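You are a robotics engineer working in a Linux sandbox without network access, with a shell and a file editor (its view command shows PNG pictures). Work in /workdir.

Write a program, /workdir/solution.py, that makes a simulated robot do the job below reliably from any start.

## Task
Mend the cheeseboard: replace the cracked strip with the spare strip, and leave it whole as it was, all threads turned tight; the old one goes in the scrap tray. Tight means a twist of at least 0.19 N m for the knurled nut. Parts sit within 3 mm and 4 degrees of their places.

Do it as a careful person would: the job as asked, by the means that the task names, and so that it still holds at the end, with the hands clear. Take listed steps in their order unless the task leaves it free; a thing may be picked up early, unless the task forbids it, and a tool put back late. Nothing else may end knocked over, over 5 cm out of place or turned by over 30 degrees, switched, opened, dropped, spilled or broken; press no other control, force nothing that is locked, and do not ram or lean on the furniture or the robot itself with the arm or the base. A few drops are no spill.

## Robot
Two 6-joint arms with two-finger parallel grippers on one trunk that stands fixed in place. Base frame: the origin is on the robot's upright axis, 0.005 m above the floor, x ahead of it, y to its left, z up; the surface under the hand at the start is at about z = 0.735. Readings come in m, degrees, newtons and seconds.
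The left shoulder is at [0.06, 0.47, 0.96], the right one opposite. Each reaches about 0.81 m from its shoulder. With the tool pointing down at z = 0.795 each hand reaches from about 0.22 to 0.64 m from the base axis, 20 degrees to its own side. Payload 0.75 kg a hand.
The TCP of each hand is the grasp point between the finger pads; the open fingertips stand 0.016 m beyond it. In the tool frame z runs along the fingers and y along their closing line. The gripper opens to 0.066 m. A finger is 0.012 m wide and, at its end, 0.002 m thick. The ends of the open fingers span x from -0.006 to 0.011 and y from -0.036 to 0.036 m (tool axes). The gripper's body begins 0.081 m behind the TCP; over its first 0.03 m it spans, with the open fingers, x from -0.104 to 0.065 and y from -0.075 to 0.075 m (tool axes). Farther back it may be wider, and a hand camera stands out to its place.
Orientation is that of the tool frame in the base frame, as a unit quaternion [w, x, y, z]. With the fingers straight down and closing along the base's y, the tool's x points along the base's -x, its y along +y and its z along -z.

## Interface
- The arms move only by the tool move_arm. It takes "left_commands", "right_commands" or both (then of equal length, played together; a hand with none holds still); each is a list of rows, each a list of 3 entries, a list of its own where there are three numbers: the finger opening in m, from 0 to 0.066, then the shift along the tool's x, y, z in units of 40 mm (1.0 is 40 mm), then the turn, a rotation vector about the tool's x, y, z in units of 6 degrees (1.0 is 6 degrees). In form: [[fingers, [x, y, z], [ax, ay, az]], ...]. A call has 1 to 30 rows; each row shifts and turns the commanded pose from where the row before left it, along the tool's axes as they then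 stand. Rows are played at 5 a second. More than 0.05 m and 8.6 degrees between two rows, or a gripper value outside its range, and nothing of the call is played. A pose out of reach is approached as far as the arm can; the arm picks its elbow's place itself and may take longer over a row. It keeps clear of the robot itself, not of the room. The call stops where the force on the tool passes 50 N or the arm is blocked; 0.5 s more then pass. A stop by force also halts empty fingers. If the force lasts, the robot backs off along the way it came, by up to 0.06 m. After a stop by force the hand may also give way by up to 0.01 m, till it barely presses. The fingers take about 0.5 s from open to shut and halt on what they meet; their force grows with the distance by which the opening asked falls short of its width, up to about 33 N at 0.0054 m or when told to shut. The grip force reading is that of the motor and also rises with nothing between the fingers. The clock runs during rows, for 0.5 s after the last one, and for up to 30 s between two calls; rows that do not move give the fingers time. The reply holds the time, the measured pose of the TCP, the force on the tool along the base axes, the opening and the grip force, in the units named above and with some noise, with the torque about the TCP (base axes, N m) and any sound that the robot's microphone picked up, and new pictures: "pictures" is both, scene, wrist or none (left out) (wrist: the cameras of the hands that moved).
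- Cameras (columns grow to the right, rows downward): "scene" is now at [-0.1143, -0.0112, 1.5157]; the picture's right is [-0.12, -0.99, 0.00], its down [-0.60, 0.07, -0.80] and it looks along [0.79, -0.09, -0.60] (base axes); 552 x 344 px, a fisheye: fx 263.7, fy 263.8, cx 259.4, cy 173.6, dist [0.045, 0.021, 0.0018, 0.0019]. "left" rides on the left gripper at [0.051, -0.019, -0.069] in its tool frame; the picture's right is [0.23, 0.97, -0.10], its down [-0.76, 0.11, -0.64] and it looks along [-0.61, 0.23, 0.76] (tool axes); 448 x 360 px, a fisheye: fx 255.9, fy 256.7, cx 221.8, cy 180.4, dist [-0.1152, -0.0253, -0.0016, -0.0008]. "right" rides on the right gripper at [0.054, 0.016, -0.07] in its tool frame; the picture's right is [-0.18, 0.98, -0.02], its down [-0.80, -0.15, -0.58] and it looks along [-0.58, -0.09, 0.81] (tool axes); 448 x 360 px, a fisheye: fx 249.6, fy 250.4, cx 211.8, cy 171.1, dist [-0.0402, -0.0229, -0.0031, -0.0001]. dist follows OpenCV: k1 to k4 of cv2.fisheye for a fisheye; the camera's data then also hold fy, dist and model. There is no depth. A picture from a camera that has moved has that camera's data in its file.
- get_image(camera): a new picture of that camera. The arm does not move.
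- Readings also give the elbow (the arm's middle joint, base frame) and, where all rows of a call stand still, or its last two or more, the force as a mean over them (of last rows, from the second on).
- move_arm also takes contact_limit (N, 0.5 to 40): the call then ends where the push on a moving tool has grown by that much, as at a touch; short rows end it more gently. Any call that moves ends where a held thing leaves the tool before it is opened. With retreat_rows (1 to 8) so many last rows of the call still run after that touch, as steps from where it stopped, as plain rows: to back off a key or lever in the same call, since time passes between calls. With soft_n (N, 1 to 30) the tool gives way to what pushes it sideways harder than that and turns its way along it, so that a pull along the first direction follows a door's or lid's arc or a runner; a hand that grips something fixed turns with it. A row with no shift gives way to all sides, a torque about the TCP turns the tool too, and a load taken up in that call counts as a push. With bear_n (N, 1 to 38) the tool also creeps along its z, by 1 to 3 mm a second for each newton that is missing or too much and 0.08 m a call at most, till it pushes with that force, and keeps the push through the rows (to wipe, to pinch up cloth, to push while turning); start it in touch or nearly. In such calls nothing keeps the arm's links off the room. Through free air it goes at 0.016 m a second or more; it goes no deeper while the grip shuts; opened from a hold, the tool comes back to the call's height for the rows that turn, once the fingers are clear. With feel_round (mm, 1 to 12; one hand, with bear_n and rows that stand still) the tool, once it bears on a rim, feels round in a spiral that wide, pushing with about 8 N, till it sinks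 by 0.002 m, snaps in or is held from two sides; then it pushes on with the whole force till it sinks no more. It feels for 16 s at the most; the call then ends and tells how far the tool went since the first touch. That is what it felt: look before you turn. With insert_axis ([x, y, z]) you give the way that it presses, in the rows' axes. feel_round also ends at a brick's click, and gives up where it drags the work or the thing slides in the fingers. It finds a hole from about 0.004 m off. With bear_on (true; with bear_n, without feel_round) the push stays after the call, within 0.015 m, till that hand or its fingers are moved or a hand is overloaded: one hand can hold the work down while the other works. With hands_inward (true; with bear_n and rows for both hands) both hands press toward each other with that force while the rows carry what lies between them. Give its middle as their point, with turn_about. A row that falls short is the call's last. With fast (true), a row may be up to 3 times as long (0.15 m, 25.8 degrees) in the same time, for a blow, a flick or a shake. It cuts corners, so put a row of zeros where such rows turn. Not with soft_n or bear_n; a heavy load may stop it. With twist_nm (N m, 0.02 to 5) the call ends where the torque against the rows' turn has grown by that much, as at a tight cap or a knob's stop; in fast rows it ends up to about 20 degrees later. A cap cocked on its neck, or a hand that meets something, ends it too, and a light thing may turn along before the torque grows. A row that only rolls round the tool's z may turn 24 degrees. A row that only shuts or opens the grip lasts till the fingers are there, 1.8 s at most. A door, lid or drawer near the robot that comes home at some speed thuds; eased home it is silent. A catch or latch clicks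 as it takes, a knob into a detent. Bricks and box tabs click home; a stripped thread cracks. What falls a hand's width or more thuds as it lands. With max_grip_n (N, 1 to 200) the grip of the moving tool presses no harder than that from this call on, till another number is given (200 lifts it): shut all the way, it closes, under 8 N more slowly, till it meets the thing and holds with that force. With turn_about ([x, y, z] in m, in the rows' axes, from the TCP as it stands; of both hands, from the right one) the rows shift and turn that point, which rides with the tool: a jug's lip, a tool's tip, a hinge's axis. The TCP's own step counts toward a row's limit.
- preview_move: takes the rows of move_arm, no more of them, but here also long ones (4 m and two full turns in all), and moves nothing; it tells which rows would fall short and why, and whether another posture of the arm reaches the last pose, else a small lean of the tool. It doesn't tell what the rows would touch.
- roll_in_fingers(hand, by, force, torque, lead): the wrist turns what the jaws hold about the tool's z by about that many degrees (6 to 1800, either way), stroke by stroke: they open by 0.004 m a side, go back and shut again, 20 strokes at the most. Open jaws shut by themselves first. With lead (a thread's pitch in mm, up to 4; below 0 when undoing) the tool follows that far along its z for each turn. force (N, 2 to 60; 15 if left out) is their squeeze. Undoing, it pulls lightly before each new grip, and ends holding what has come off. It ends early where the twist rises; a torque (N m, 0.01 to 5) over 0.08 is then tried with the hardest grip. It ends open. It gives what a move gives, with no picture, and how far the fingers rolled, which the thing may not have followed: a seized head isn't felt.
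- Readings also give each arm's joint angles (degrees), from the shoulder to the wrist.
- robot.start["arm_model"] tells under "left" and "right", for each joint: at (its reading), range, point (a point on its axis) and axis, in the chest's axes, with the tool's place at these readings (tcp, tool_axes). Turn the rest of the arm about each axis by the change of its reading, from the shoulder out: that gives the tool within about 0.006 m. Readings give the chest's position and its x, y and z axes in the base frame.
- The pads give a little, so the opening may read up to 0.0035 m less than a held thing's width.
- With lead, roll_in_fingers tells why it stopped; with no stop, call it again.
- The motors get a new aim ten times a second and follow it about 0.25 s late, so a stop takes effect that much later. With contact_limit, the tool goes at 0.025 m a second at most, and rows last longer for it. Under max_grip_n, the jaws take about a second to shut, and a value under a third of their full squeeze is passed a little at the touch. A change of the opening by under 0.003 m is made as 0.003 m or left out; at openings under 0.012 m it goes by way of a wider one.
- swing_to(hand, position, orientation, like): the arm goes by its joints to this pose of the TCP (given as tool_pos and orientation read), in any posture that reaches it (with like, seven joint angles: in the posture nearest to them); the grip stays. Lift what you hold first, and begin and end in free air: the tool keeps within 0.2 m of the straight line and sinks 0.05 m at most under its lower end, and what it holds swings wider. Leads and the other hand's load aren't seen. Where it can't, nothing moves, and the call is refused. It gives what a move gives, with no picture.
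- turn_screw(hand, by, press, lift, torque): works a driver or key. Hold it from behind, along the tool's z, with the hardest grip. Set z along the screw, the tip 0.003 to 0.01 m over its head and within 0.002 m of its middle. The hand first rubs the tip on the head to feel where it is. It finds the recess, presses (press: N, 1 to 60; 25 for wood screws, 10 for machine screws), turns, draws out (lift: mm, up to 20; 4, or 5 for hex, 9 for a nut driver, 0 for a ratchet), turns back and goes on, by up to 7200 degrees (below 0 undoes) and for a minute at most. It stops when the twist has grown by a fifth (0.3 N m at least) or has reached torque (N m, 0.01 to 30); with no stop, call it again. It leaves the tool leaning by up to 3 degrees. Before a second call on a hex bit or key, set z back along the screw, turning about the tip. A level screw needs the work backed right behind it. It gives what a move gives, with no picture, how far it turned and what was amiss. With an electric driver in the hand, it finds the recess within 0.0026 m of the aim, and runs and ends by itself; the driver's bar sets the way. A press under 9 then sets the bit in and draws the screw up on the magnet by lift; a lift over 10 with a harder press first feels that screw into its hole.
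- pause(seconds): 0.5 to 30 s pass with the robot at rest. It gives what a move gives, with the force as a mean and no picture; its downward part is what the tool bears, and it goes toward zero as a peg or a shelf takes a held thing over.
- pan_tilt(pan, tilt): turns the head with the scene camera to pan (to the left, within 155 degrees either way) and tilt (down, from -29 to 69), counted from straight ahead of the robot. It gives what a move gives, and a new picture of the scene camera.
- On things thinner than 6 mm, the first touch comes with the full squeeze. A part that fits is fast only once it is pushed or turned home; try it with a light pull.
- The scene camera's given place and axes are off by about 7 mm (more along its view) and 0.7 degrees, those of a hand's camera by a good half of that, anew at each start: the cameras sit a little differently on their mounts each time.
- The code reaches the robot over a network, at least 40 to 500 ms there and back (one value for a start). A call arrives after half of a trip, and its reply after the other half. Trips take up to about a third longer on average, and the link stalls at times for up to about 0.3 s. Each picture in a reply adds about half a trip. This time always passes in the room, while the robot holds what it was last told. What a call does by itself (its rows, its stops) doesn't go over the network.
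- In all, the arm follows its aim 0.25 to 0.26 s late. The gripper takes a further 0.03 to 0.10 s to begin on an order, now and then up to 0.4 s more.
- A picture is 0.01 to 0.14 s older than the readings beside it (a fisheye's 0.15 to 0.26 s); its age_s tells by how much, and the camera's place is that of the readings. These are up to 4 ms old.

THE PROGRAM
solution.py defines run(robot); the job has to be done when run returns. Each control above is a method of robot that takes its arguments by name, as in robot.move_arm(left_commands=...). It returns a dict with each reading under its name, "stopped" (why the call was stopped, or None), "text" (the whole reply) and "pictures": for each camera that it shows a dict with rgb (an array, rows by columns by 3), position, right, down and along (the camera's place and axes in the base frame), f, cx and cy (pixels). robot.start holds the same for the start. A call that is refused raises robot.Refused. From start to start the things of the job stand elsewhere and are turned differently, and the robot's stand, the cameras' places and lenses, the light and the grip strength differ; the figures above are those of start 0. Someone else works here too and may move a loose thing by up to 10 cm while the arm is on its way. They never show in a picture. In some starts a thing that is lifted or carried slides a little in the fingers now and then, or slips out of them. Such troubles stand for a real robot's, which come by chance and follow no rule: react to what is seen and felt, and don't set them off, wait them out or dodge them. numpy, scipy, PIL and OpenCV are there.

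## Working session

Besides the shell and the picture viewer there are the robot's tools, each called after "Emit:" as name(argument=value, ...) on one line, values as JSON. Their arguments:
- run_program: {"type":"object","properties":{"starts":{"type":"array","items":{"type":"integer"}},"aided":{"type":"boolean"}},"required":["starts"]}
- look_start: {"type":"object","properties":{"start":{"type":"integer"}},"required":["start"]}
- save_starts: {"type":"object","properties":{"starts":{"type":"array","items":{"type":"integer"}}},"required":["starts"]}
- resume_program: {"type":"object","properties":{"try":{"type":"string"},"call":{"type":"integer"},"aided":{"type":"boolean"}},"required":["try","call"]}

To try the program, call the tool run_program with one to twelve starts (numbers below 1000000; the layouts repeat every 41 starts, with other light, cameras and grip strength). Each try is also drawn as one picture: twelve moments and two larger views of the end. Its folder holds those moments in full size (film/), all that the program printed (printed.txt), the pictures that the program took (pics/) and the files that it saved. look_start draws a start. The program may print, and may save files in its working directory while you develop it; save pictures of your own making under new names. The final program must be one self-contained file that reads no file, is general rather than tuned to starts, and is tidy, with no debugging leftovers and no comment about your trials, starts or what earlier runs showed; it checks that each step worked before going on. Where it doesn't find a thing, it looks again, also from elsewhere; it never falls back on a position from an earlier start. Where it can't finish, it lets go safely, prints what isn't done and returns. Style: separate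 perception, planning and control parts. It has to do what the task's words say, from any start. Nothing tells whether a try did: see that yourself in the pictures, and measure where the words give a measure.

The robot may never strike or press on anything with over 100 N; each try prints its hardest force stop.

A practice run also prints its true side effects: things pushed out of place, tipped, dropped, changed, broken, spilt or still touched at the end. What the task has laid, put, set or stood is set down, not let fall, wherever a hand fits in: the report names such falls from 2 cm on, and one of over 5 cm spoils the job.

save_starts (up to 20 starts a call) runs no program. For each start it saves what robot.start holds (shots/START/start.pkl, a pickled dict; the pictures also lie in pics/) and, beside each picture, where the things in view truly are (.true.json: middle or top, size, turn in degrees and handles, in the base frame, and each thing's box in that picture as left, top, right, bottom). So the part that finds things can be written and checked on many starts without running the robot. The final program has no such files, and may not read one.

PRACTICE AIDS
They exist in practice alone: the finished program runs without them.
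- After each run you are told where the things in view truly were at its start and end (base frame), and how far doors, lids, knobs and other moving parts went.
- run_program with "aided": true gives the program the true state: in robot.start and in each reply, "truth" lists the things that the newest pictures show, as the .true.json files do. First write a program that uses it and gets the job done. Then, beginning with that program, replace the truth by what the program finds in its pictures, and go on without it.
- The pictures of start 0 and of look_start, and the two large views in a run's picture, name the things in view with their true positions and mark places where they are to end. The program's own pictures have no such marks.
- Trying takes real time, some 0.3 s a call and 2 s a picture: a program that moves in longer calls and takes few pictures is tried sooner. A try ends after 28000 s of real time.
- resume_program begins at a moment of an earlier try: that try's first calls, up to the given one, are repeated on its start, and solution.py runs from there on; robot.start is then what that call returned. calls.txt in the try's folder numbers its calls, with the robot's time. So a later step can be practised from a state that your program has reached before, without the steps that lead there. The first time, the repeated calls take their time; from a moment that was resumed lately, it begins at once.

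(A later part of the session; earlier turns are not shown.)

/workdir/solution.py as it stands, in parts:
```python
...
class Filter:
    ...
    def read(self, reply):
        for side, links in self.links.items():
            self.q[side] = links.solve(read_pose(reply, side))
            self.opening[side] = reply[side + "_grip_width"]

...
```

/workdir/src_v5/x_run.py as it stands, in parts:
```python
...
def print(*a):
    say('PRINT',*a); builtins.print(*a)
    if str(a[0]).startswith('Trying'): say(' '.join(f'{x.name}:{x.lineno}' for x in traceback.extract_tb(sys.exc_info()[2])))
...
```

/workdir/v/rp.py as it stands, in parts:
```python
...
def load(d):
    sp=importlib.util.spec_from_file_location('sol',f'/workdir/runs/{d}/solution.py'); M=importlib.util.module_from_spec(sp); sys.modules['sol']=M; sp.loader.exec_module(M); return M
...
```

```bash
cd /workdir && cp solution.py v/final_b.py && wc -l solution.py && python -c "import ast;ast.parse(open('solution.py').read())" && grep -nE "open\(|pickle|self\.note|self\.dbg|truth|imwrite" solution.py | head
```

```text
2191 solution.py
```

Emit:
run_program(starts=[170,171,172,173,174,175,176,177,178,179,180,181], aided=false)

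```text
start 170: the simulator could not run this start; take another

start 171: the simulator could not run this start; take another

start 172: the simulator could not run this start; take another

start 173: the simulator could not run this start; take another

start 174: the simulator could not run this start; take another

start 175: the simulator could not run this start; take another

start 176: the simulator could not run this start; take another

start 177: the simulator could not run this start; take another

start 178: the simulator could not run this start; take another

start 179: the program ran to its end; ended at 670 s after 285 calls; force stops 9, the hardest at 72 N; side effects: striped high is still touched; picture: runs/046_start179/film.png
truly, at the start (base frame, m): rod strip middle [0.411, 0.137, 0.854], turned -94.0 degrees; padauk board strip middle [0.411, 0.137, 0.793], turned -94.0 degrees; maple board strip middle [0.411, 0.137, 0.814], turned -94.0 degrees; spare strip middle [0.497, 0.426, 0.77], turned -94.0 degrees; maple board strip middle [0.411, 0.137, 0.883], turned -94.0 degrees; handle strip middle [0.411, 0.137, 0.92], turned -94.0 degrees; knurled nut middle [0.417, 0.215, 0.951], turned -94.0 degrees; knurled nut middle [0.405, 0.058, 0.951], turned -94.0 degrees; cracked strip middle [0.411, 0.137, 0.849], turned -94.0 degrees; scrap tray top [0.312, -0.188, 0.743], turned -94.0 degrees; scrap tray middle [0.312, -0.188, 0.76], turned -94.0 degrees; board cradle middle [0.411, 0.137, 0.757], turned -94.0 degrees; repair parts board middle [0.402, 0.433, 0.747], turned -94.0 degrees
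truly, at the end (base frame, m): rod strip middle [0.455, 0.324, 0.798], turned -119.0 degrees; padauk board strip middle [0.406, 0.351, 0.773], turned -119.0 degrees; maple board strip middle [0.423, 0.342, 0.782], turned -119.0 degrees; spare strip middle [0.53, 0.415, 0.77], turned -99.0 degrees; maple board strip middle [0.415, 0.412, 0.819], turned -92.0 degrees; handle strip middle [0.362, 0.44, 0.772], turned -104.0 degrees; cracked strip middle [0.451, 0.327, 0.796], turned -118.0 degrees; scrap tray top [0.312, -0.188, 0.743], turned -94.0 degrees; repair parts board middle [0.435, 0.43, 0.747], turned -99.0 degrees; board cradle middle [0.411, 0.137, 0.757], turned -94.0 degrees; leaflet middle [0.691, 0.172, 0.872], turned -92.0 degrees; scrap tray middle [0.312, -0.188, 0.76], turned -94.0 degrees
Trying again, as the left hand was stopped in its travel.
Trying again, as the left hand was stopped in its travel.
Trying again, as the left hand was stopped in its way down.
Trying again, as the left hand was stopped in its way down.
Trying again, as the spare is not seen in its place.
Trying again, as the left hand was stopped in its way down.
Trying again, as the left hand was stopped in its way down.
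Trying again, as the left hand was stopped in its way down.
Trying again, as the left hand was stopped in its way down.
Stopped, as the left hand was stopped in its way down. Not done: set aside (maple), scrap (cracked), fit strip (spare), fit strip (maple), fit strip (handle), fit nut (near nut), fit nut (far nut), inspect (cracked).
The left hand could not withdraw, as the handle is not seen in its place.

start 180: the simulator could not run this start; take another

start 181: the simulator could not run this start; take another
```

View /workdir/runs/046_start179/film.png

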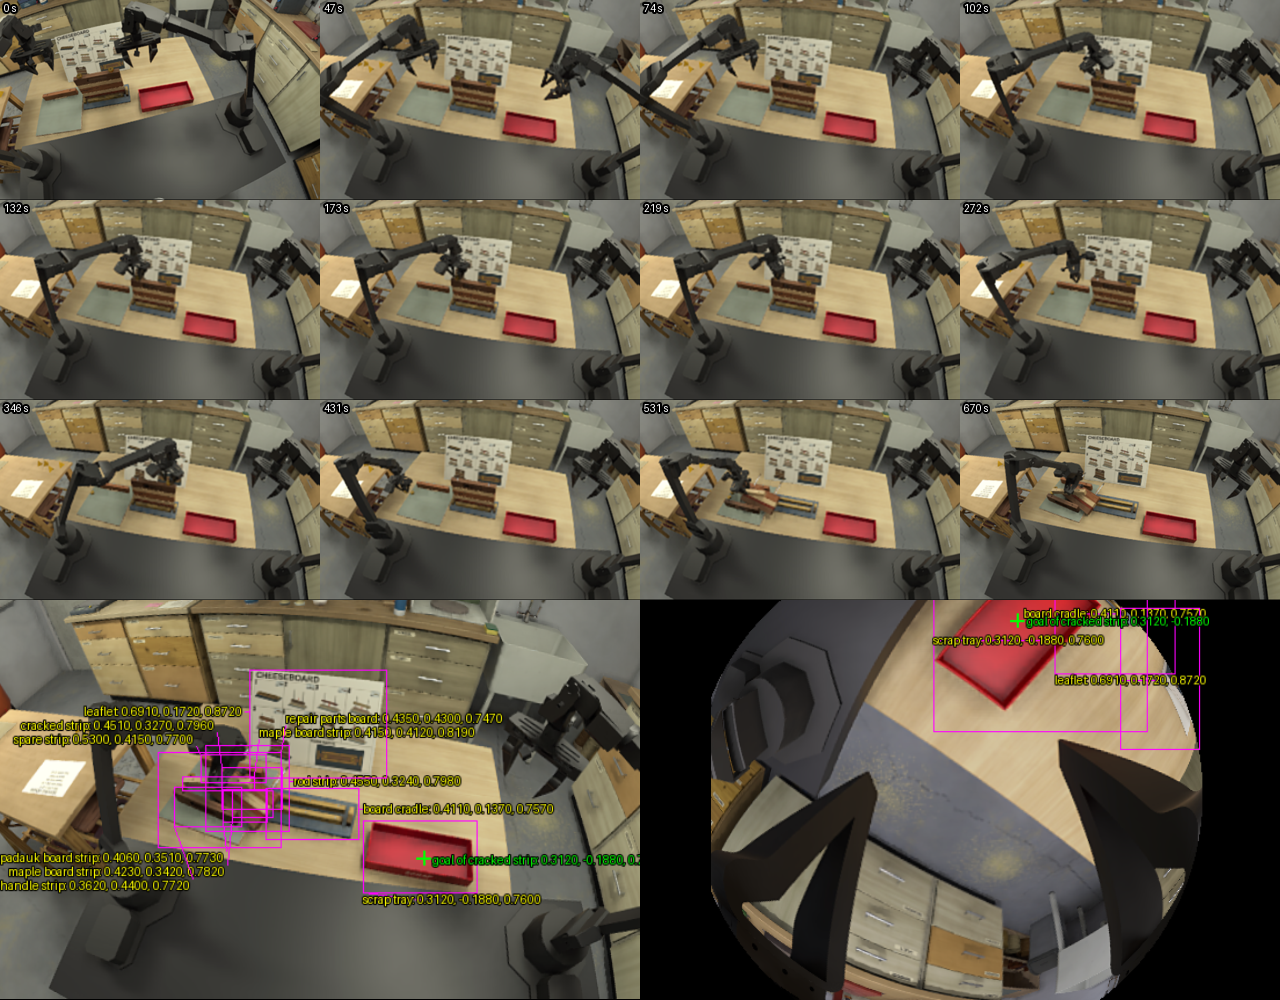

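```bash
cd /workdir && ls runs | tail -15; ls runs/046_start179; ls runs/046_start179/pics | wc -l; df -h /workdir /tmp | cat; free -m; ps aux --sort=-%mem | head -5 | cut -c1-200; du -sh runs
```

```text
045_start143
045_start147
045_start156
046_start170
046_start171
046_start172
046_start173
046_start174
046_start175
046_start176
046_start177
046_start178
046_start179
046_start180
046_start181
calls.txt
film
film.png
pics
printed.txt
solution.py
106
Filesystem      Size  Used Avail Use% Mounted on
/dev/vda        252G   15G   68G  18% /
/dev/vda        252G   15G   68G  18% /
               total        used        free      shared  buff/cache   available
Mem:            3984         426        3320          13         508        3557
Swap:              0           0           0
USER       PID %CPU %MEM    VSZ   RSS TTY      STAT START   TIME COMMAND
root         1  0.4  0.4  69468 16436 ?        S<Ll Jan04   7:23 /process_api --firecracker-init --addr 0.0.0.0:2024 --max-ws-buffer-size 32768 --block-local-connections --log-vsock-port 5002 --contro
agent      449  0.0  0.1   6316  5388 ?        Ss   Jan04   0:01 bash /dev/fd/3
agent    16102  0.0  0.1   7112  4236 ?        R    20:45   0:00 ps aux --sort=-%mem
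12G	runs
```

```bash
cd /workdir && ls runs/046_start170 runs/046_start180; awk 'NR>=195 && NR<=250' runs/046_start179/calls.txt | cut -c1-220; ls runs/046_start179/pics | tr '\n' ' '; ls runs/046_start179/film
```

```text
runs/046_start170:
pics
printed.txt
solution.py

runs/046_start180:
pics
printed.txt
solution.py
195 475.0 s move_arm
196 476.4 s move_arm
197 477.3 s move_arm
198 478.2 s move_arm
199 479.2 s move_arm
200 481.7 s move_arm
201 482.6 s move_arm
202 483.8 s swing_to
203 488.6 s move_arm
204 489.5 s move_arm
205 492.8 s move_arm
206 493.7 s move_arm
207 496.2 s move_arm
208 497.2 s move_arm
209 501.9 s move_arm
210 502.8 s move_arm
211 504.6 s swing_to
212 510.2 s move_arm
213 511.1 s move_arm
214 512.0 s swing_to
215 513.3 s move_arm
216 514.2 s move_arm
217 515.0 s swing_to
218 518.6 s move_arm
219 519.6 s swing_to
220 523.4 s move_arm
221 524.2 s move_arm
222 527.6 s move_arm
223 528.5 s swing_to
224 530.6 s move_arm
225 531.5 s move_arm
226 532.5 s swing_to
227 533.8 s move_arm
228 534.8 s move_arm
229 537.6 s move_arm
230 538.5 s swing_to
231 540.6 s move_arm
232 541.4 s move_arm
233 542.4 s swing_to
234 543.7 s move_arm
235 544.6 s move_arm
236 547.0 s move_arm
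237 547.9 s move_arm
238 548.7 s swing_to
239 552.5 s move_arm
240 553.4 s swing_to
241 556.8 s move_arm
242 557.6 s move_arm
243 575.3 s swing_to
244 579.4 s move_arm
245 580.4 s move_arm
246 604.8 s swing_to
247 608.9 s move_arm
248 609.8 s move_arm
249 612.6 s move_arm
250 613.5 s swing_to
000_left.json 000_left.png 000_right.json 000_right.png 000_scene.json 000_scene.png 006_scene.json 006_scene.png 010_right.json 010_right.png 017_left.json 017_left.png 021_left.json 021_left.png 025_left.json 025_left.png 031_right.json 031_right.png 038_left.json 038_left.png 042_left.json 042_left.png 047_left.json 047_left.png 053_left.json 053_left.png 064_left.json 064_left.png 072_left.json 072_left.png 082_left.json 082_left.png 092_left.json 092_left.png 102_left.json 102_left.png 110_left.json 110_left.png 118_left.json 118_left.png 123_left.json 123_left.png 131_left.json 131_left.png 137_left.json 137_left.png 143_left.json 143_left.png 152_left.json 152_left.png 160_left.json 160_left.png 169_left.json 169_left.png 176_left.json 176_left.png 184_left.json 184_left.png 192_left.json 192_left.png 197_left.json 197_left.png 205_left.json 205_left.png 210_left.json 210_left.png 217_left.json 217_left.png 220_left.json 220_left.png 223_left.json 223_left.png 227_left.json 227_left.png 230_left.json 230_left.png 238_left.json 238_left.png 241_left.json 241_left.png 243_left.json 243_left.png 247_left.json 247_left.png 259_left.json 259_left.png 267_left.json 267_left.png 274_left.json 274_left.png 281_left.json 281_left.png 285_left.json 285_left.png 289_left.json 289_left.png 296_left.json 296_left.png 303_left.json 303_left.png 313_left.json 313_left.png 320_left.json 320_left.png 326_left.json 326_left.png 00_0s.png
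01_47s.png
02_74s.png
03_102s.png
04_132s.png
05_173s.png
06_219s.png
07_272s.png
08_346s.png
09_431s.png
10_531s.png
11_670s.png
```

```bash
cd /workdir && cat src/e_job.py
```

```text
from d_ctl import *


class Hand(Arm):
    """An arm that looks, picks parts up and sets them down."""

    held, face, calibrated = None, 0, False

    @property
    def hold(self):
        """The tool's pose in the frame of the held part."""
        return inverse(self.world.pose(self.held)) @ self.pose

    def picture(self):
        self.play([self.command], pictures="wrist")
        self.check_grip()
        picture = Picture(self.side, self.reply["pictures"][self.side])
        if not self.calibrated:
            self.world.fit_fingers(picture)
            self.calibrated = True
        return picture

    def look(self, targets=None, jogged=True):
        if jogged:
            self.world.jog_board()
        self.world.take_in(self.picture(), self.held, targets)

    def check_grip(self):
        if self.held and self.opening < 14 * MM:
            name, self.held = self.held, None
            self.world.drop(name)
            raise Trouble(f"the {name} slipped out")

    def expect(self, fine, what):
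        self.check_grip()
        if not fine:
            raise Trouble(f"the {self.side} hand was stopped in its {what}")

    def travel(self, goal):
        self.anchor()
        self.expect(self.move(*plan_way(self.world, self.side, goal, self.held)), "travel")

    def rest(self):
        if apart(self.pose, rest_pose(self.side))[0] > 0.04:
            self.travel(rest_pose(self.side))

    def lift(self, height):
        self.expect(self.move(raised(self.world, self.side, self.pose, height), step=0.008, learn=0), "lift")

    def approach(self, goal, *targets):
        """Go to a pose, and see from there that things are still in their places."""
        self.travel(goal)
        self.look(targets)

    def settle(self, goal, within):
        """Come down onto a pose, again and again until the hand is true enough."""
        for _ in range(4):
            self.expect(not self.is_held_up, "way down")
            miss = (self.pose - goal)[:3, 3]
            if np.linalg.norm(miss[:2]) < within and abs(miss[2]) < 1.5 * MM:
                return
            self.hop(goal, 0.7)

    def shut_on(self, name):
        opening, grip = self.fingers, inverse(self.world.pose(name)) @ self.pose
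        self.grip(0.0)
        if not -4.5 * MM < self.opening - width_in(name, grip) * self.world.scale < (8 if leans(name, grip) else 2) * MM:
            self.grip(opening)
            raise Trouble(f"the fingers did not shut on the {name}")

    def take_over(self, name):
        """Note that a part now rides between the fingers, which have centred and straightened it unless they lean."""
        self.held, self.face = name, self.world.face(name)
        middle = shift(z=-HEIGHT[name] * self.world.scale / 2)
        local = inverse(self.pose) @ self.world.pose(name) @ middle
        sd = spread(1.5, 1, 3, 1)
        if not leans(name, inverse(local)):
            local[1, 3], sd = 0, spread(0.3, 0.3, 0.7, 0.5)
        if name not in NUTS:
            local[:3, :3] = rot(np.cross(local[:3, 0], unit(local[:3, 0] * (1, 0, 1)))) @ local[:3, :3]
        elif not self.face:
            local = local @ turn(z=heading(inverse(local)))
        self.world.put(name, self.side, local @ inverse(middle), sd)
        self.world.upset.discard(name)
        self.world.trusted.discard(name)

    def pick_up(self, name, grip, face):
        """Take a part that stands free by a grip with which it can be set down on that face."""
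        world = self.world
        self.fingers = opening_for(name, grip)
        for height in (75 * MM, 35 * MM):
            self.approach(shift(z=height) @ world.pose(name) @ grip, name)
        goal = world.pose(name) @ grip
        try:
            self.expect(self.move(shift(z=25 * MM) @ goal, goal, step=0.008), "way down")
            self.settle(goal, 1.5 * MM)
            self.look([])
            self.shut_on(name)
        except Trouble:
            world.miss(name)
            raise
        self.take_over(name)
        self.face = face
        self.lift(15 * MM)
        self.look()

    def pick_up_anyhow(self, name):
        self.pick_up(name, plan_free_grip(self.world, self.side, name), self.world.face(name))

    def lower(self, gap):
        """Let the held part down until it bears on something about that far below."""
        start = self.pose[2, 3]
        self.expect(self.move(shift(z=-gap) @ self.pose, step=0.004, learn=0), "way down")
        for extra in np.arange(1, 7) * 2.5 * MM:
            before = self.pose[2, 3]
            self.expect(self.slide((0, 0, -2.5 * MM)), "way down")
            if before - self.pose[2, 3] < 1 * MM and self.pose[2, 3] - (start - gap - extra) > 2.5 * MM:
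                break
        self.slide((0, 0, 2.5 * MM))

    def release(self):
        self.grip(opening_for(self.held, self.hold))
        name, self.held = self.held, None
        return name

    def set_down(self, rest, *targets):
        """Set the held part down in a resting pose."""
        world = self.world
        self.approach(shift(z=60 * MM) @ rest @ self.hold, *targets)
        self.expect(self.move(*(shift(z=z * MM) @ rest @ self.hold for z in (50, 10)), step=0.008), "way down")
        self.lower(world.pose(self.held)[2, 3] - rest[2, 3])
        name = self.release()
        world.lay(name, *world.place(name), spread(1, 0.7, 0.3, 0.7))
        self.lift((140 if self.face == ON_END else 55) * MM)
        self.look()

    def back_off(self):
        """After trouble, rise clear of the work."""
        if not self.held:
            self.grip(max(self.fingers, OPEN))
        near = np.linalg.norm((self.pose - self.world.pose("board"))[:2, 3]) < 0.15
        clear = self.world["bench"][0] + (ROD_TOP * self.world.scale + HEIGHT.get(self.held, 0) + 0.02 if near else 0.1)
        if self.pose[2, 3] < clear:
            self.lift(clear - self.pose[2, 3])


class Fitter(Hand):
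    """A hand that takes the board apart and puts it together."""

    def outward(self, distance):
        """A level shift away from the shoulder.

        Friction on the rods bends the soft arm outward in a push and inward in a pull,
        so a strip that is led on the other side of its bores cannot wedge itself.
        """
        return shift(*unit((self.pose[:3, 3] - self.links.shoulder)[:2]) * distance)

    def pull_off(self, name):
        """Take the top strip and draw it off the rods."""
        world, free = self.world, self.world.overlap(name) + 15 * MM
        self.fingers = OPEN
        [grip] = fitting_grips(world, name)
        self.approach(shift(z=free) @ world.pose(name) @ grip, "cradle")
        self.expect(self.move(*(shift(z=z) @ world.pose(name) @ grip for z in (free - 10 * MM, 0)), step=0.01), "way down")
        self.look()
        goal = world.pose(name) @ grip
        self.settle(goal, 1 * MM)
        self.shut_on(name)
        self.take_over(name)
        self.expect(self.move(shift(z=free) @ self.outward(0.5 * MM) @ goal, step=0.005, learn=0), "lift")
        self.look()

    def aim(self, goal_of, within):
        """Bring the held part over a pose, looking at both before each correction."""
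        bores = [(x, 0, -HEIGHT[self.held]) for x in ((0,) if self.held in NUTS else (-ROD_X, ROD_X))]
        for k in range(6):
            self.hop(goal_of() @ self.hold, 0.7 if k < 2 else 0.4)
            self.look(jogged=False)
            miss = apply(self.world.pose(self.held), bores) - apply(goal_of(), bores)
            self.note("aim", miss.ravel() / MM)
            if np.linalg.norm(miss[:, :2], axis=1).max() < within * (1 + 0.15 * k) and miss[:, 2].min() > -2 * MM:
                return

    def enter_rods(self):
        """Get both bores of the held strip over the rods, after a look from aside, where it doesn't hide them."""
        world, name = self.world, self.held
        free = world.overlap(name)
        for x, y in np.array([(0, 0), (0, 0), (-1.7, 0), (1.7, 0), (0, 1.7), (0, -1.7)]) * MM:
            self.approach(world.seat(name) @ shift(30 * MM, -40 * MM, free + 18 * MM) @ self.hold, "cradle")
            self.expect(self.move(world.seat(name) @ shift(z=free + 15 * MM) @ self.hold), "approach")
            self.aim(lambda: world.seat(name) @ shift(x, y, free + 3 * MM), 0.6 * MM)
            gap = world.off_seat(name)[2] - free
            self.slide(*[(0, 0, -z) for z in np.linspace(0, gap + 6 * MM, 6)[1:]])
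            self.look()
            tops = apply(inverse(world.seat(name)) @ world.pose(name), [(-ROD_X, 0, 0), (ROD_X, 0, 0)])
            self.note("depths", (free - tops[:, 2]) / MM)
            if tops[:, 2].max() < free - 3 * MM:
                return
        raise Trouble(f"the {name} does not go onto the rods")

    def slide_home(self):
        """Lead the held strip down the rods and leave it in its seat."""
        world, name = self.world, self.held
        inward = [0.6, 1.5, 0, 2.5, -1, 3.5]
        while (rise := self.rise_of(name)) > 11 * MM:
            if not inward:
                raise Trouble(f"the {name} jams on the rods")
            goal = shift(z=rise - 10 * MM) @ self.outward(-inward[0] * MM) @ world.seat(name) @ self.hold
            self.expect(self.move(goal, step=0.004, learn=0), "way down")
            self.note("down", world.off_seat(name) / MM)
            if self.rise_of(name) > rise - 3 * MM:
                del inward[0]
                self.lift(4 * MM)
                self.anchor()
                self.look()
            elif self.rise_of(name) <= 11 * MM:
                self.look()
        self.lower(rise)
        world.put_on_rods(self.release())
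        self.lift(world.overlap(name))
        self.look()

    def rise_of(self, name):
        return self.world.off_seat(name)[2]

    def sweep(self, strokes, azimuth, above=0.0, **options):
        """Swing the hand round a nut to an azimuth, following the thread if the fingers are shut."""
        world, start, rise = self.world, strokes.azimuth_of(self.pose), self.rise_of(strokes.name) + above
        lead = 0 if self.fingers else PITCH * world.scale / (2 * np.pi)
        fast = strokes.tilt > -10 * DEG and not options and abs(azimuth - start) > 60 * DEG
        azimuths = np.linspace(start, azimuth, 2 + int(abs(azimuth - start) / ((15 if fast else 7.5) * DEG)))
        azimuths = np.r_[azimuths[1:-1], azimuth + np.array([0.5, 0.15, 0]) * (azimuths[-2] - azimuth)]
        path = [world.joints_for(self.side, strokes.tool(a, rise + lead * (a - start))) for a in azimuths]
        done = self.track(path, 0 if lead else 0.7, **({"fast": True} if fast else options))
        if lead:
            world.put_on_rods(strokes.name, rise + lead * (strokes.azimuth_of(self.pose) - start))
        return done

    def come_to_nut(self, strokes, azimuth):
        self.fingers = OPEN
        self.approach(strokes.tool(azimuth, 28 * MM), "cradle")
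        goal = strokes.tool(azimuth, self.rise_of(strokes.name))
        self.expect(self.move(shift(z=18 * MM) @ goal, goal, step=0.008), "way down")

    def grip_nut(self, strokes, azimuth):
        """Take a new grip on a nut that is between the fingers."""
        self.grip(OPEN)
        self.anchor()
        self.expect(self.sweep(strokes, azimuth, 5 * MM), "swing")
        self.look()
        self.settle(strokes.tool(azimuth, self.rise_of(strokes.name)), 1.5 * MM)
        self.shut_on(strokes.name)

    def comes_off(self, name):
        """Pull lightly on a held nut, and see whether it leaves the rod or the board comes along."""
        start, rise = self.pose, self.rise_of(name)
        self.move(raised(self.world, self.side, start, 8 * MM), step=0.003, learn=0)
        for _ in range(10):
            lifted = self.pose[2, 3] - start[2, 3]
            if lifted > 3 * MM:
                seen = self.world.rise_under_pull(self.picture(), name)
                self.note("pull", _, "rise", rise / MM, "seen", seen / MM, "hand", lifted / MM)
                if seen > max(self.world.overlap(name) + 1.5 * MM, rise + 4 * MM):
                    return True
                if seen - rise < min(3 * MM, lifted - 2.5 * MM) or lifted > 12 * MM:
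                    break
            self.expect(self.slide((0, 0, 3 * MM)), "pull")
        self.move(start, step=0.003, learn=0)
        return False

    def unscrew(self, strokes):
        """Turn a nut off its rod, and end holding it."""
        world, name = self.world, strokes.name
        self.come_to_nut(strokes, strokes.first)
        turns = (THREAD - self.rise_of(name) / world.scale) / PITCH
        for _ in range(int(11 * 2 * np.pi / strokes.span)):
            self.grip_nut(strokes, strokes.first)
            self.expect(self.sweep(strokes, strokes.last), "turn")
            turns -= strokes.span / (2 * np.pi)
            if turns < 0:
                self.take_over(name)
                if self.comes_off(name):
                    self.lift(8 * MM)
                    return
                turns = 0.7
                self.leave_on_rod()
        raise Trouble(f"the {name} does not come off")

    def leave_on_rod(self):
        self.world.put_on_rods(self.held, self.rise_of(self.held))
        self.held = None

    def start_thread(self, strokes):
        """Set the held nut on its rod and turn it until the thread has caught."""
        world, name = self.world, self.held
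        free, pressed = world.overlap(name), 3.5 * MM

        def over(azimuth, rise):
            return world.seat(name) @ shift(z=rise) @ turn(z=azimuth - heading(self.hold))

        def swing(azimuths, rise, learn):
            self.expect(self.move(*(over(azimuth, rise) @ self.hold for azimuth in azimuths), learn=learn), "turn")

        azimuths = np.linspace(strokes.first, strokes.last, 2 + int(strokes.span / (23 * DEG)))
        self.approach(over(strokes.last, free + 15 * MM) @ self.hold, "cradle")
        for ahead in np.array([0, 0, -2, 2]) * MM:
            along_view = shift(*unit(self.hold[:2, 0]) * ahead)
            self.aim(lambda: over(strokes.last, free + 2.5 * MM) @ along_view, 0.5 * MM)
            self.slide(*[(0, 0, -z) for z in np.linspace(0, self.rise_of(name) - pressed, 6)[1:]])
            swing(azimuths[-2::-1], pressed, 0)
            self.look()
            self.note("turned", self.rise_of(name) / MM)
            if not self.comes_off(name):
                self.leave_on_rod()
                return
            swing(azimuths, free + 12 * MM, 0.7)
        raise Trouble(f"the {name} does not catch the thread")

    def twist(self, name):
        """The torque against tightening, about the axis of a nut."""
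        lever = self.pose[:3, 3] - self.world.pose(name)[:3, 3]
        return self.reply[self.side + "_ft_torque"][2] + np.cross(lever, self.reply[self.side + "_wrist_force"])[2]

    def draw_tight(self, strokes):
        """Turn a seated nut on in small steps; give the highest twist beyond the arm's own friction."""
        start = strokes.middle + 20 * DEG
        self.grip_nut(strokes, start)
        self.grip(OPEN)
        for azimuth in (start + 12 * DEG, start):
            self.sweep(strokes, azimuth)
        idle, highest = self.twist(strokes.name), 0.0
        self.shut_on(strokes.name)
        for count in range(1, 9):
            if not self.sweep(strokes, start - 6 * DEG * count):
                break
            highest = max(highest, self.twist(strokes.name) - idle)
            self.note("tight", idle, self.twist(strokes.name) - idle)
            if count >= 3 and highest > 1.7 * TIGHT:
                break
        return highest

    def screw_down(self, strokes):
        """Run a nut that is between the fingers down its rod and tighten it."""
        name, tries = strokes.name, 0
        for _ in range(int(10 * 2 * np.pi / strokes.span)):
            self.grip_nut(strokes, strokes.last)
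            if self.sweep(strokes, strokes.first, twist_nm=0.14):
                continue
            twist, tries = self.draw_tight(strokes), tries + 1
            self.grip(OPEN)
            self.look()
            self.note("seated", self.rise_of(name) / MM)
            if twist > TIGHT * (1.3 if tries < 4 else 1) and self.rise_of(name) < 2.5 * MM:
                self.lift(25 * MM)
                return twist
            if tries == 5:
                break
        raise Trouble(f"the {name} does not get tight")

    def back_off(self):
        """After trouble, a held nut that is on its rod stays there."""
        if self.held in NUTS and self.world.is_on_rods(self.held, -2 * MM):
            self.leave_on_rod()
        super().back_off()


# ======================================================================================
# The job
# ======================================================================================

class Job:
    """The steps of the repair. Each one goes on from whatever state it finds, so it can be repeated."""

    # The rounds of a search: where the head looks, if at all, and how well a picture has to bear a thing out.
    ROUNDS = (None, 0.48), ((10, 50), 0.43), ((28, 58), 0.39), ((-12, 44), 0.35)
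    TRIES = 10

    def __init__(self, robot):
        self.robot, self.world = robot, World(robot.start)
        self.left, self.right = Fitter(robot, self.world, "left"), Hand(robot, self.world, "right")
        self.unplaced = set(self.world.lost)

    def use(self, hand):
        """Get the other hand out of the way."""
        (self.right if hand is self.left else self.left).rest()
        return hand

    def seek(self, hand, name, needed=World.SURE):
        """Look at a thing from well above; if it is lost, from several sides of where it should be."""
        world = self.world
        for view in plan_views(world, hand.side, world.middle(name)):
            if not self.use(hand).held:
                hand.fingers = WIDE_OPEN
            if name not in world.lost:
                return hand.approach(view, name)
            hand.travel(view)
            before = world.fork()
            world.search(hand.picture(), name, needed)
            self.confirm(before)
            if name not in world.lost:
                return

    def confirm(self, before):
        """Make sure of the parts that were found from afar; one that isn't there is lost as before."""
        world = self.world
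        for name in world.loose_parts():
            if world.needs_close_look(name) and not self.left.held and not self.examine(name):
                world.mistaken.append(world.middle(name))
                world.lose(name, before)

    def examine(self, name):
        """Look closely at a part that may have toppled; tell whether it is there."""
        world, left, sights = self.world, self.use(self.left), []
        left.fingers = WIDE_OPEN
        for view in plan_near_views(world, name):
            if possible(plan_way, world, "left", view, None):
                left.travel(view)
                picture = left.picture()
                sights.append((left.reply, picture))
        return world.tell_face(name, sights) if sights else name not in NUTS

    def find_lost(self):
        world = self.world
        self.confirm(world)
        for view, needed in self.ROUNDS:
            if view and world.lost:
                self.use(self.left).rest()
                reply = self.robot.pan_tilt(pan=view[0], tilt=view[1])
                self.unplaced -= world.spot(Picture("scene", reply["pictures"]["scene"]), needed)
            for name in list(world.things):
                if name in world.lost and not self.unplaced & {name, "cradle"}:
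                    self.seek(self.right if world.middle(name)[1] < -0.08 else self.left, name, needed)
        if world.lost:
            raise Trouble("cannot find the " + ", ".join(sorted(world.lost)))

    def survey(self, name):
        """See the board from several sides, which also shows how the arms and their cameras truly sit."""
        self.seek(self.right, name)
        for aside in (0, 30):
            self.use(self.left).approach(plan_close_view(self.world, aside), name)

    def park(self):
        world, left = self.world, self.left
        left.set_down(plan_parking(world, left.held, left.hold, left.face))

    def take_off(self, name):
        left = self.use(self.left)
        if self.world.is_fitted(name) and name in NUTS:
            left.unscrew(Strokes(self.world, name))
        elif self.world.is_fitted(name):
            left.pull_off(name)
        for _ in range(4):
            if left.held == name:
                return
            if left.held:
                self.park()
            self.make_room(name)
        raise Trouble(f"the {name} cannot be taken")

    def set_aside(self, name):
        self.take_off(name)
        self.park()

    def in_tray(self, name):
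        world = self.world
        corners = apply(inverse(world.pose("tray")) @ world.pose(name), part_points(world, name))
        return world.things[name].parent == "bench" and np.all(np.abs(corners[:, :2]) < np.array(TRAY_HALF) * world.scale)

    def into_tray(self, hand):
        return plan_scrap(self.world, hand.side, hand.held, hand.hold, hand.face)

    def scrap(self, name):
        """Bring a strip to the tray; where the left hand cannot reach that, by way of the bench and the right hand."""
        world, left, right = self.world, self.left, self.right
        if world.is_fitted(name) or not (right.held or self.in_tray(name) or possible(plan_free_grip, world, "right", name)):
            self.take_off(name)
        if left.held and possible(self.into_tray, left):
            left.set_down(self.into_tray(left), "tray")
        elif left.held:
            left.set_down(plan_relay(world, name, left.hold, left.face))
        if not right.held and not self.in_tray(name):
            self.use(right).pick_up_anyhow(name)
        if right.held:
            right.set_down(self.into_tray(right), "tray")
        if not self.in_tray(name):
            raise Trouble(f"the {name} is not in the tray")

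    def fetch(self, name):
        """Take a part with the grip that fitting it needs, if need be after making room or righting it."""
        world, left = self.world, self.left
        for _ in range(12):
            if left.held:
                self.park()
            face = world.face(name)
            grips = [righting_grip(name, face, world.scale)] if face else fitting_grips(world, name)
            if not possible(plan_grip, world, "left", name, grips):
                self.make_room(name)
                continue
            left.pick_up(name, plan_grip(world, "left", name, grips), face and righted(name, face))
            if not face:
                return
        raise Trouble(f"the {name} cannot be taken")

    def make_room(self, name):
        """Take up a part that lies badly or, if it is hemmed in, the neighbour that is most in the hand's way."""
        world = self.world
        grips = free_grips(world, "left", name, world.face(name))
        hand = apply(world.pose(name) @ grips[0], hand_points(opening_for(name, grips[0])))
        gaps = {other: clearance(hand, [box_of(world, other)]) for other in world.loose_parts()}
        gaps[name] = -1 if possible(plan_grip, world, "left", name, grips) else 5 * MM
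        for other in sorted(gaps, key=gaps.get):
            if gaps[other] < 30 * MM and possible(plan_removal, world, other):
                return self.use(self.left).pick_up_anyhow(other)
        raise Trouble(f"the {name} is hemmed in or out of reach")

    def fit_strip(self, name):
        left = self.use(self.left)
        if not self.world.is_fitted(name):
            self.fetch(name)
            left.enter_rods()
            left.slide_home()

    def fit_nut(self, name):
        left, strokes = self.use(self.left), Strokes(self.world, name)
        if self.world.is_fitted(name):
            left.come_to_nut(strokes, strokes.last)
        else:
            self.fetch(name)
            left.start_thread(strokes)
        print(f"The {name} is tight, at {left.screw_down(strokes):.2f} N m.")

    def inspect(self, name):
        """See that the scrapped strip lies in the tray and every other part sits in its place."""
        world, left = self.world, self.left
        self.seek(self.right, "tray")
        if not self.in_tray(name):
            self.scrap(name)
        self.use(left).approach(plan_close_view(world, 0), "cradle")
        for part in SEAT.keys() - {name}:
            if not world.is_fitted(part) or np.linalg.norm(world.off_seat(part)) > 3 * MM:
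                raise Trouble(f"the {part} is not in its place")

    def steps(self):
        return ([(self.survey, "cradle")]
                + [(self.set_aside, name) for name in (*NUTS, "handle", "maple")]
                + [(self.scrap, "cracked")]
                + [(self.fit_strip, name) for name in ("spare", "maple", "handle")]
                + [(self.fit_nut, name) for name in NUTS]
                + [(self.inspect, "cracked")])

    def attempt(self, step, name):
        """Do a step. After trouble, get clear and try again, now and then from the resting pose."""
        self.world.trusted.clear()
        for count in range(1, self.TRIES + 1):
            if count % 2:
                self.world.mistaken.clear()
            try:
                if count > 1:
                    self.left.back_off()
                    self.right.back_off()
                if count % 3 == 0:
                    self.use(self.left).rest()
                self.find_lost()
                return step(name)
            except (Trouble, self.robot.Refused) as trouble:
                if count == self.TRIES:
                    raise Trouble(trouble) from trouble
                print(f"Trying again, as {trouble}.")

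    def withdraw(self):
        """Set down whatever the hands still hold, and take them clear of the work."""
        for hand in sorted((self.left, self.right), key=lambda hand: hand.pose[2, 3]):
            try:
                hand.back_off()
                if hand.held:
                    self.park() if hand is self.left else hand.set_down(self.into_tray(hand), "tray")
                hand.rest()
            except (Trouble, self.robot.Refused) as trouble:
                print(f"The {hand.side} hand could not withdraw, as {trouble}.")


def run(robot):
    job = Job(robot)
    steps = job.steps()
    try:
        while steps:
            job.attempt(*steps[0])
            del steps[0]
        print("The board is mended and the cracked strip is in the tray.")
    except Trouble as trouble:
        undone = ", ".join(f"{step.__name__.replace('_', ' ')} ({name})" for step, name in steps)
        print(f"Stopped, as {trouble}. Not done: {undone}.")
    job.withdraw()
```

```bash
cd /workdir && python - <<'E'
import cv2, numpy as np, json
ns=[205,210,217,220,223,227,230,238,241,243,247,259]
ims=[]
for n in ns:
    im=cv2.imread(f'runs/046_start179/pics/{n:03d}_left.png')
    j=json.load(open(f'runs/046_start179/pics/{n:03d}_left.json'))
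    print(n,j.get('position'), j.get('clock'))
    cv2.putText(im,str(n),(10,30),0,1,(0,255,255),2); ims.append(im)
cv2.imwrite('v/m.png',np.vstack([np.hstack(ims[i:i+4]) for i in range(0,12,4)]))
print(j.keys())
E
cat runs/046_start170/printed.txt | head; ls runs/046_start170/pics | wc -l;  for s in 171 172 173 174 175 176 177 178 180 181; do echo $s $(ls runs/046_start$s/pics | wc -l) $(ls -lt --time-style=full-iso runs/046_start$s/pics | sed -n 2p | awk '{print $7}'); done
```

```text
205 [0.4376, 0.0232, 1.0499] None
210 [0.4414, 0.5609, 0.9015] None
217 [0.4442, 0.5629, 0.8951] None
220 [0.4175, 0.106, 1.1058] None
223 [0.4253, 0.1071, 1.0235] None
227 [0.4222, 0.1068, 1.0934] None
230 [0.3445, 0.4009, 0.937] None
238 [0.344, 0.403, 0.9302] None
241 [0.423, 0.1061, 1.0762] None
243 [0.4237, 0.107, 0.9791] None
247 [0.4225, 0.1074, 1.0645] None
259 [0.4073, 0.3768, 0.9206] None
dict_keys(['position', 'right', 'down', 'along', 'f', 'cx', 'cy', 'fy', 'dist', 'model', 'age_s'])
206
171 210 00:00:00.000000000
172 220 00:00:00.000000000
173 210 00:00:00.000000000
174 234 00:00:00.000000000
175 226 00:00:00.000000000
176 218 00:00:00.000000000
177 196 00:00:00.000000000
178 210 00:00:00.000000000
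180 216 00:00:00.000000000
181 230 00:00:00.000000000
```

View /workdir/v/m.png

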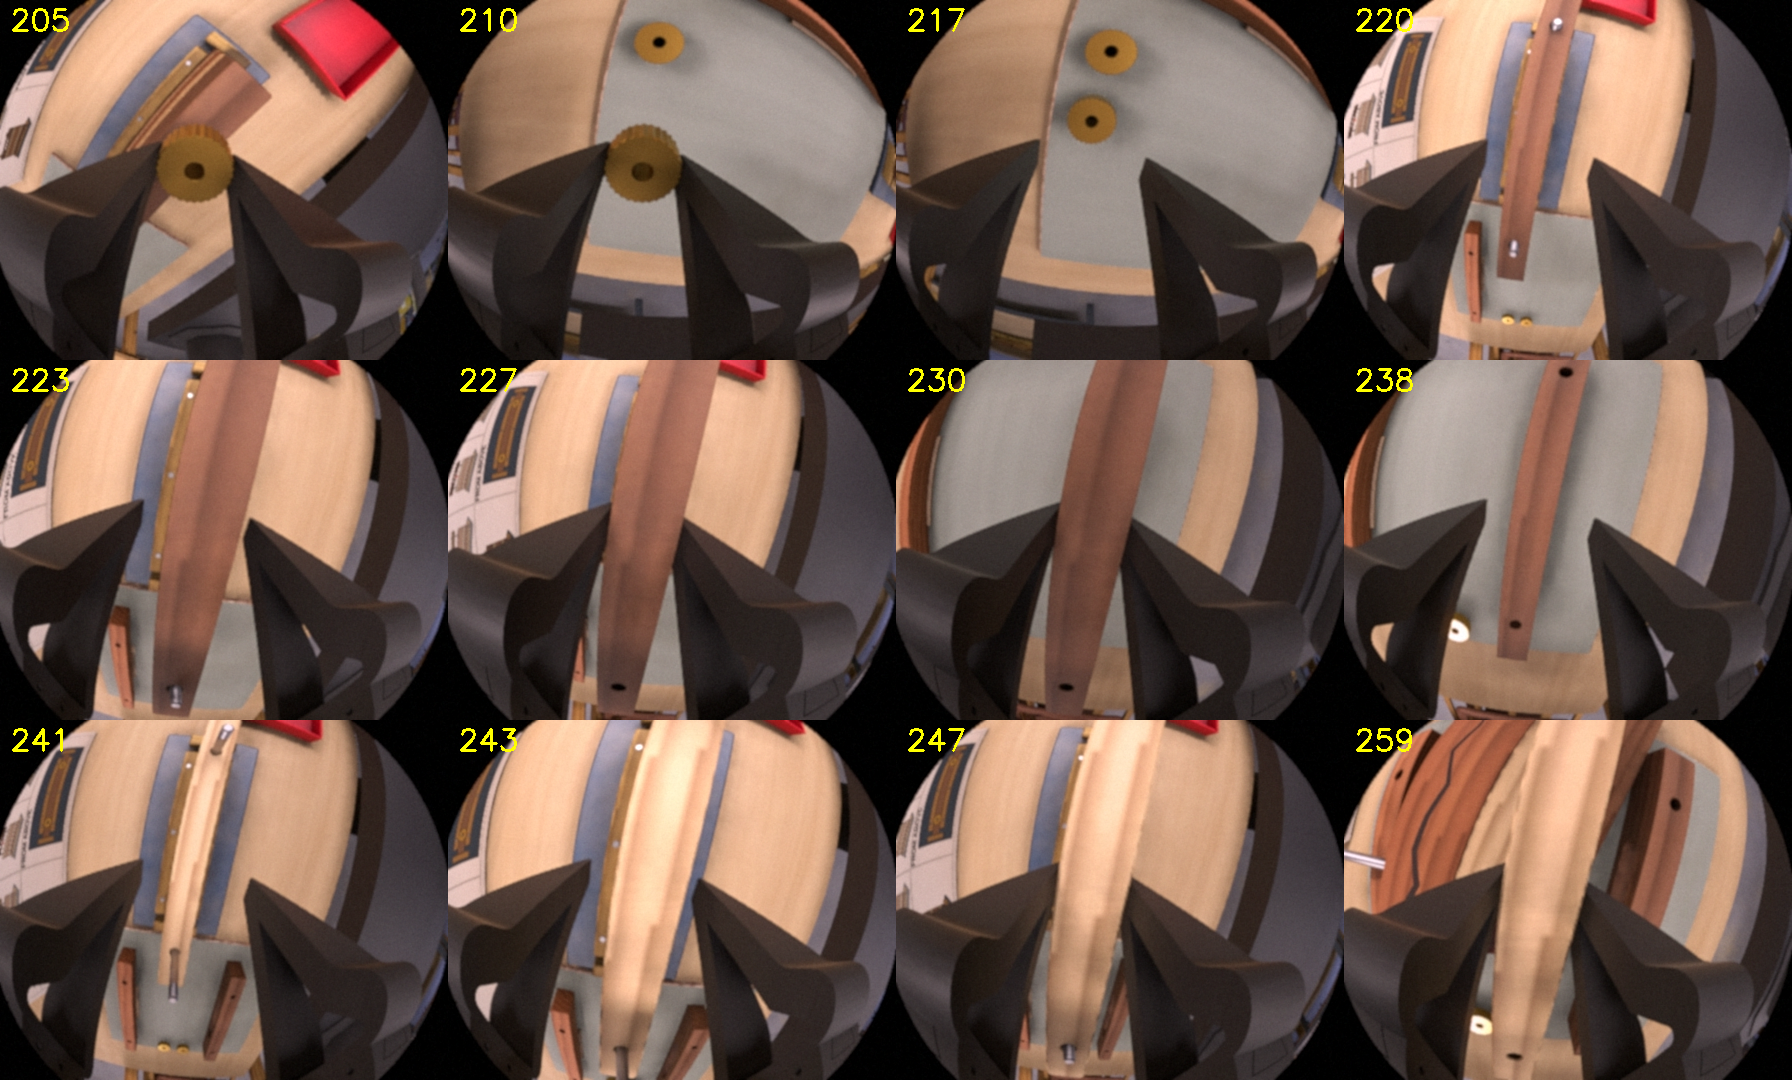

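```bash
cd /workdir && python - <<'E'
import cv2, numpy as np, json, glob
ims=[]
for s in [170,171,172,173,174,175,176,177,178,180,181]:
    fs=sorted(glob.glob(f'runs/046_start{s}/pics/*.png'))
    im=cv2.imread(fs[-1]); im=cv2.resize(im,(448,360))
    cv2.putText(im,f'{s} {fs[-1].split("/")[-1]}',(10,30),0,0.8,(0,255,255),2); ims.append(im)
im=cv2.imread('runs/046_start179/pics/247_left.png'); ims.append(cv2.resize(im[180:360,70:294],(448,360),interpolation=cv2.INTER_CUBIC))
cv2.imwrite('v/m.png',np.vstack([np.hstack(ims[i:i+4]) for i in range(0,12,4)]))
E
```

```text
(no output)
```

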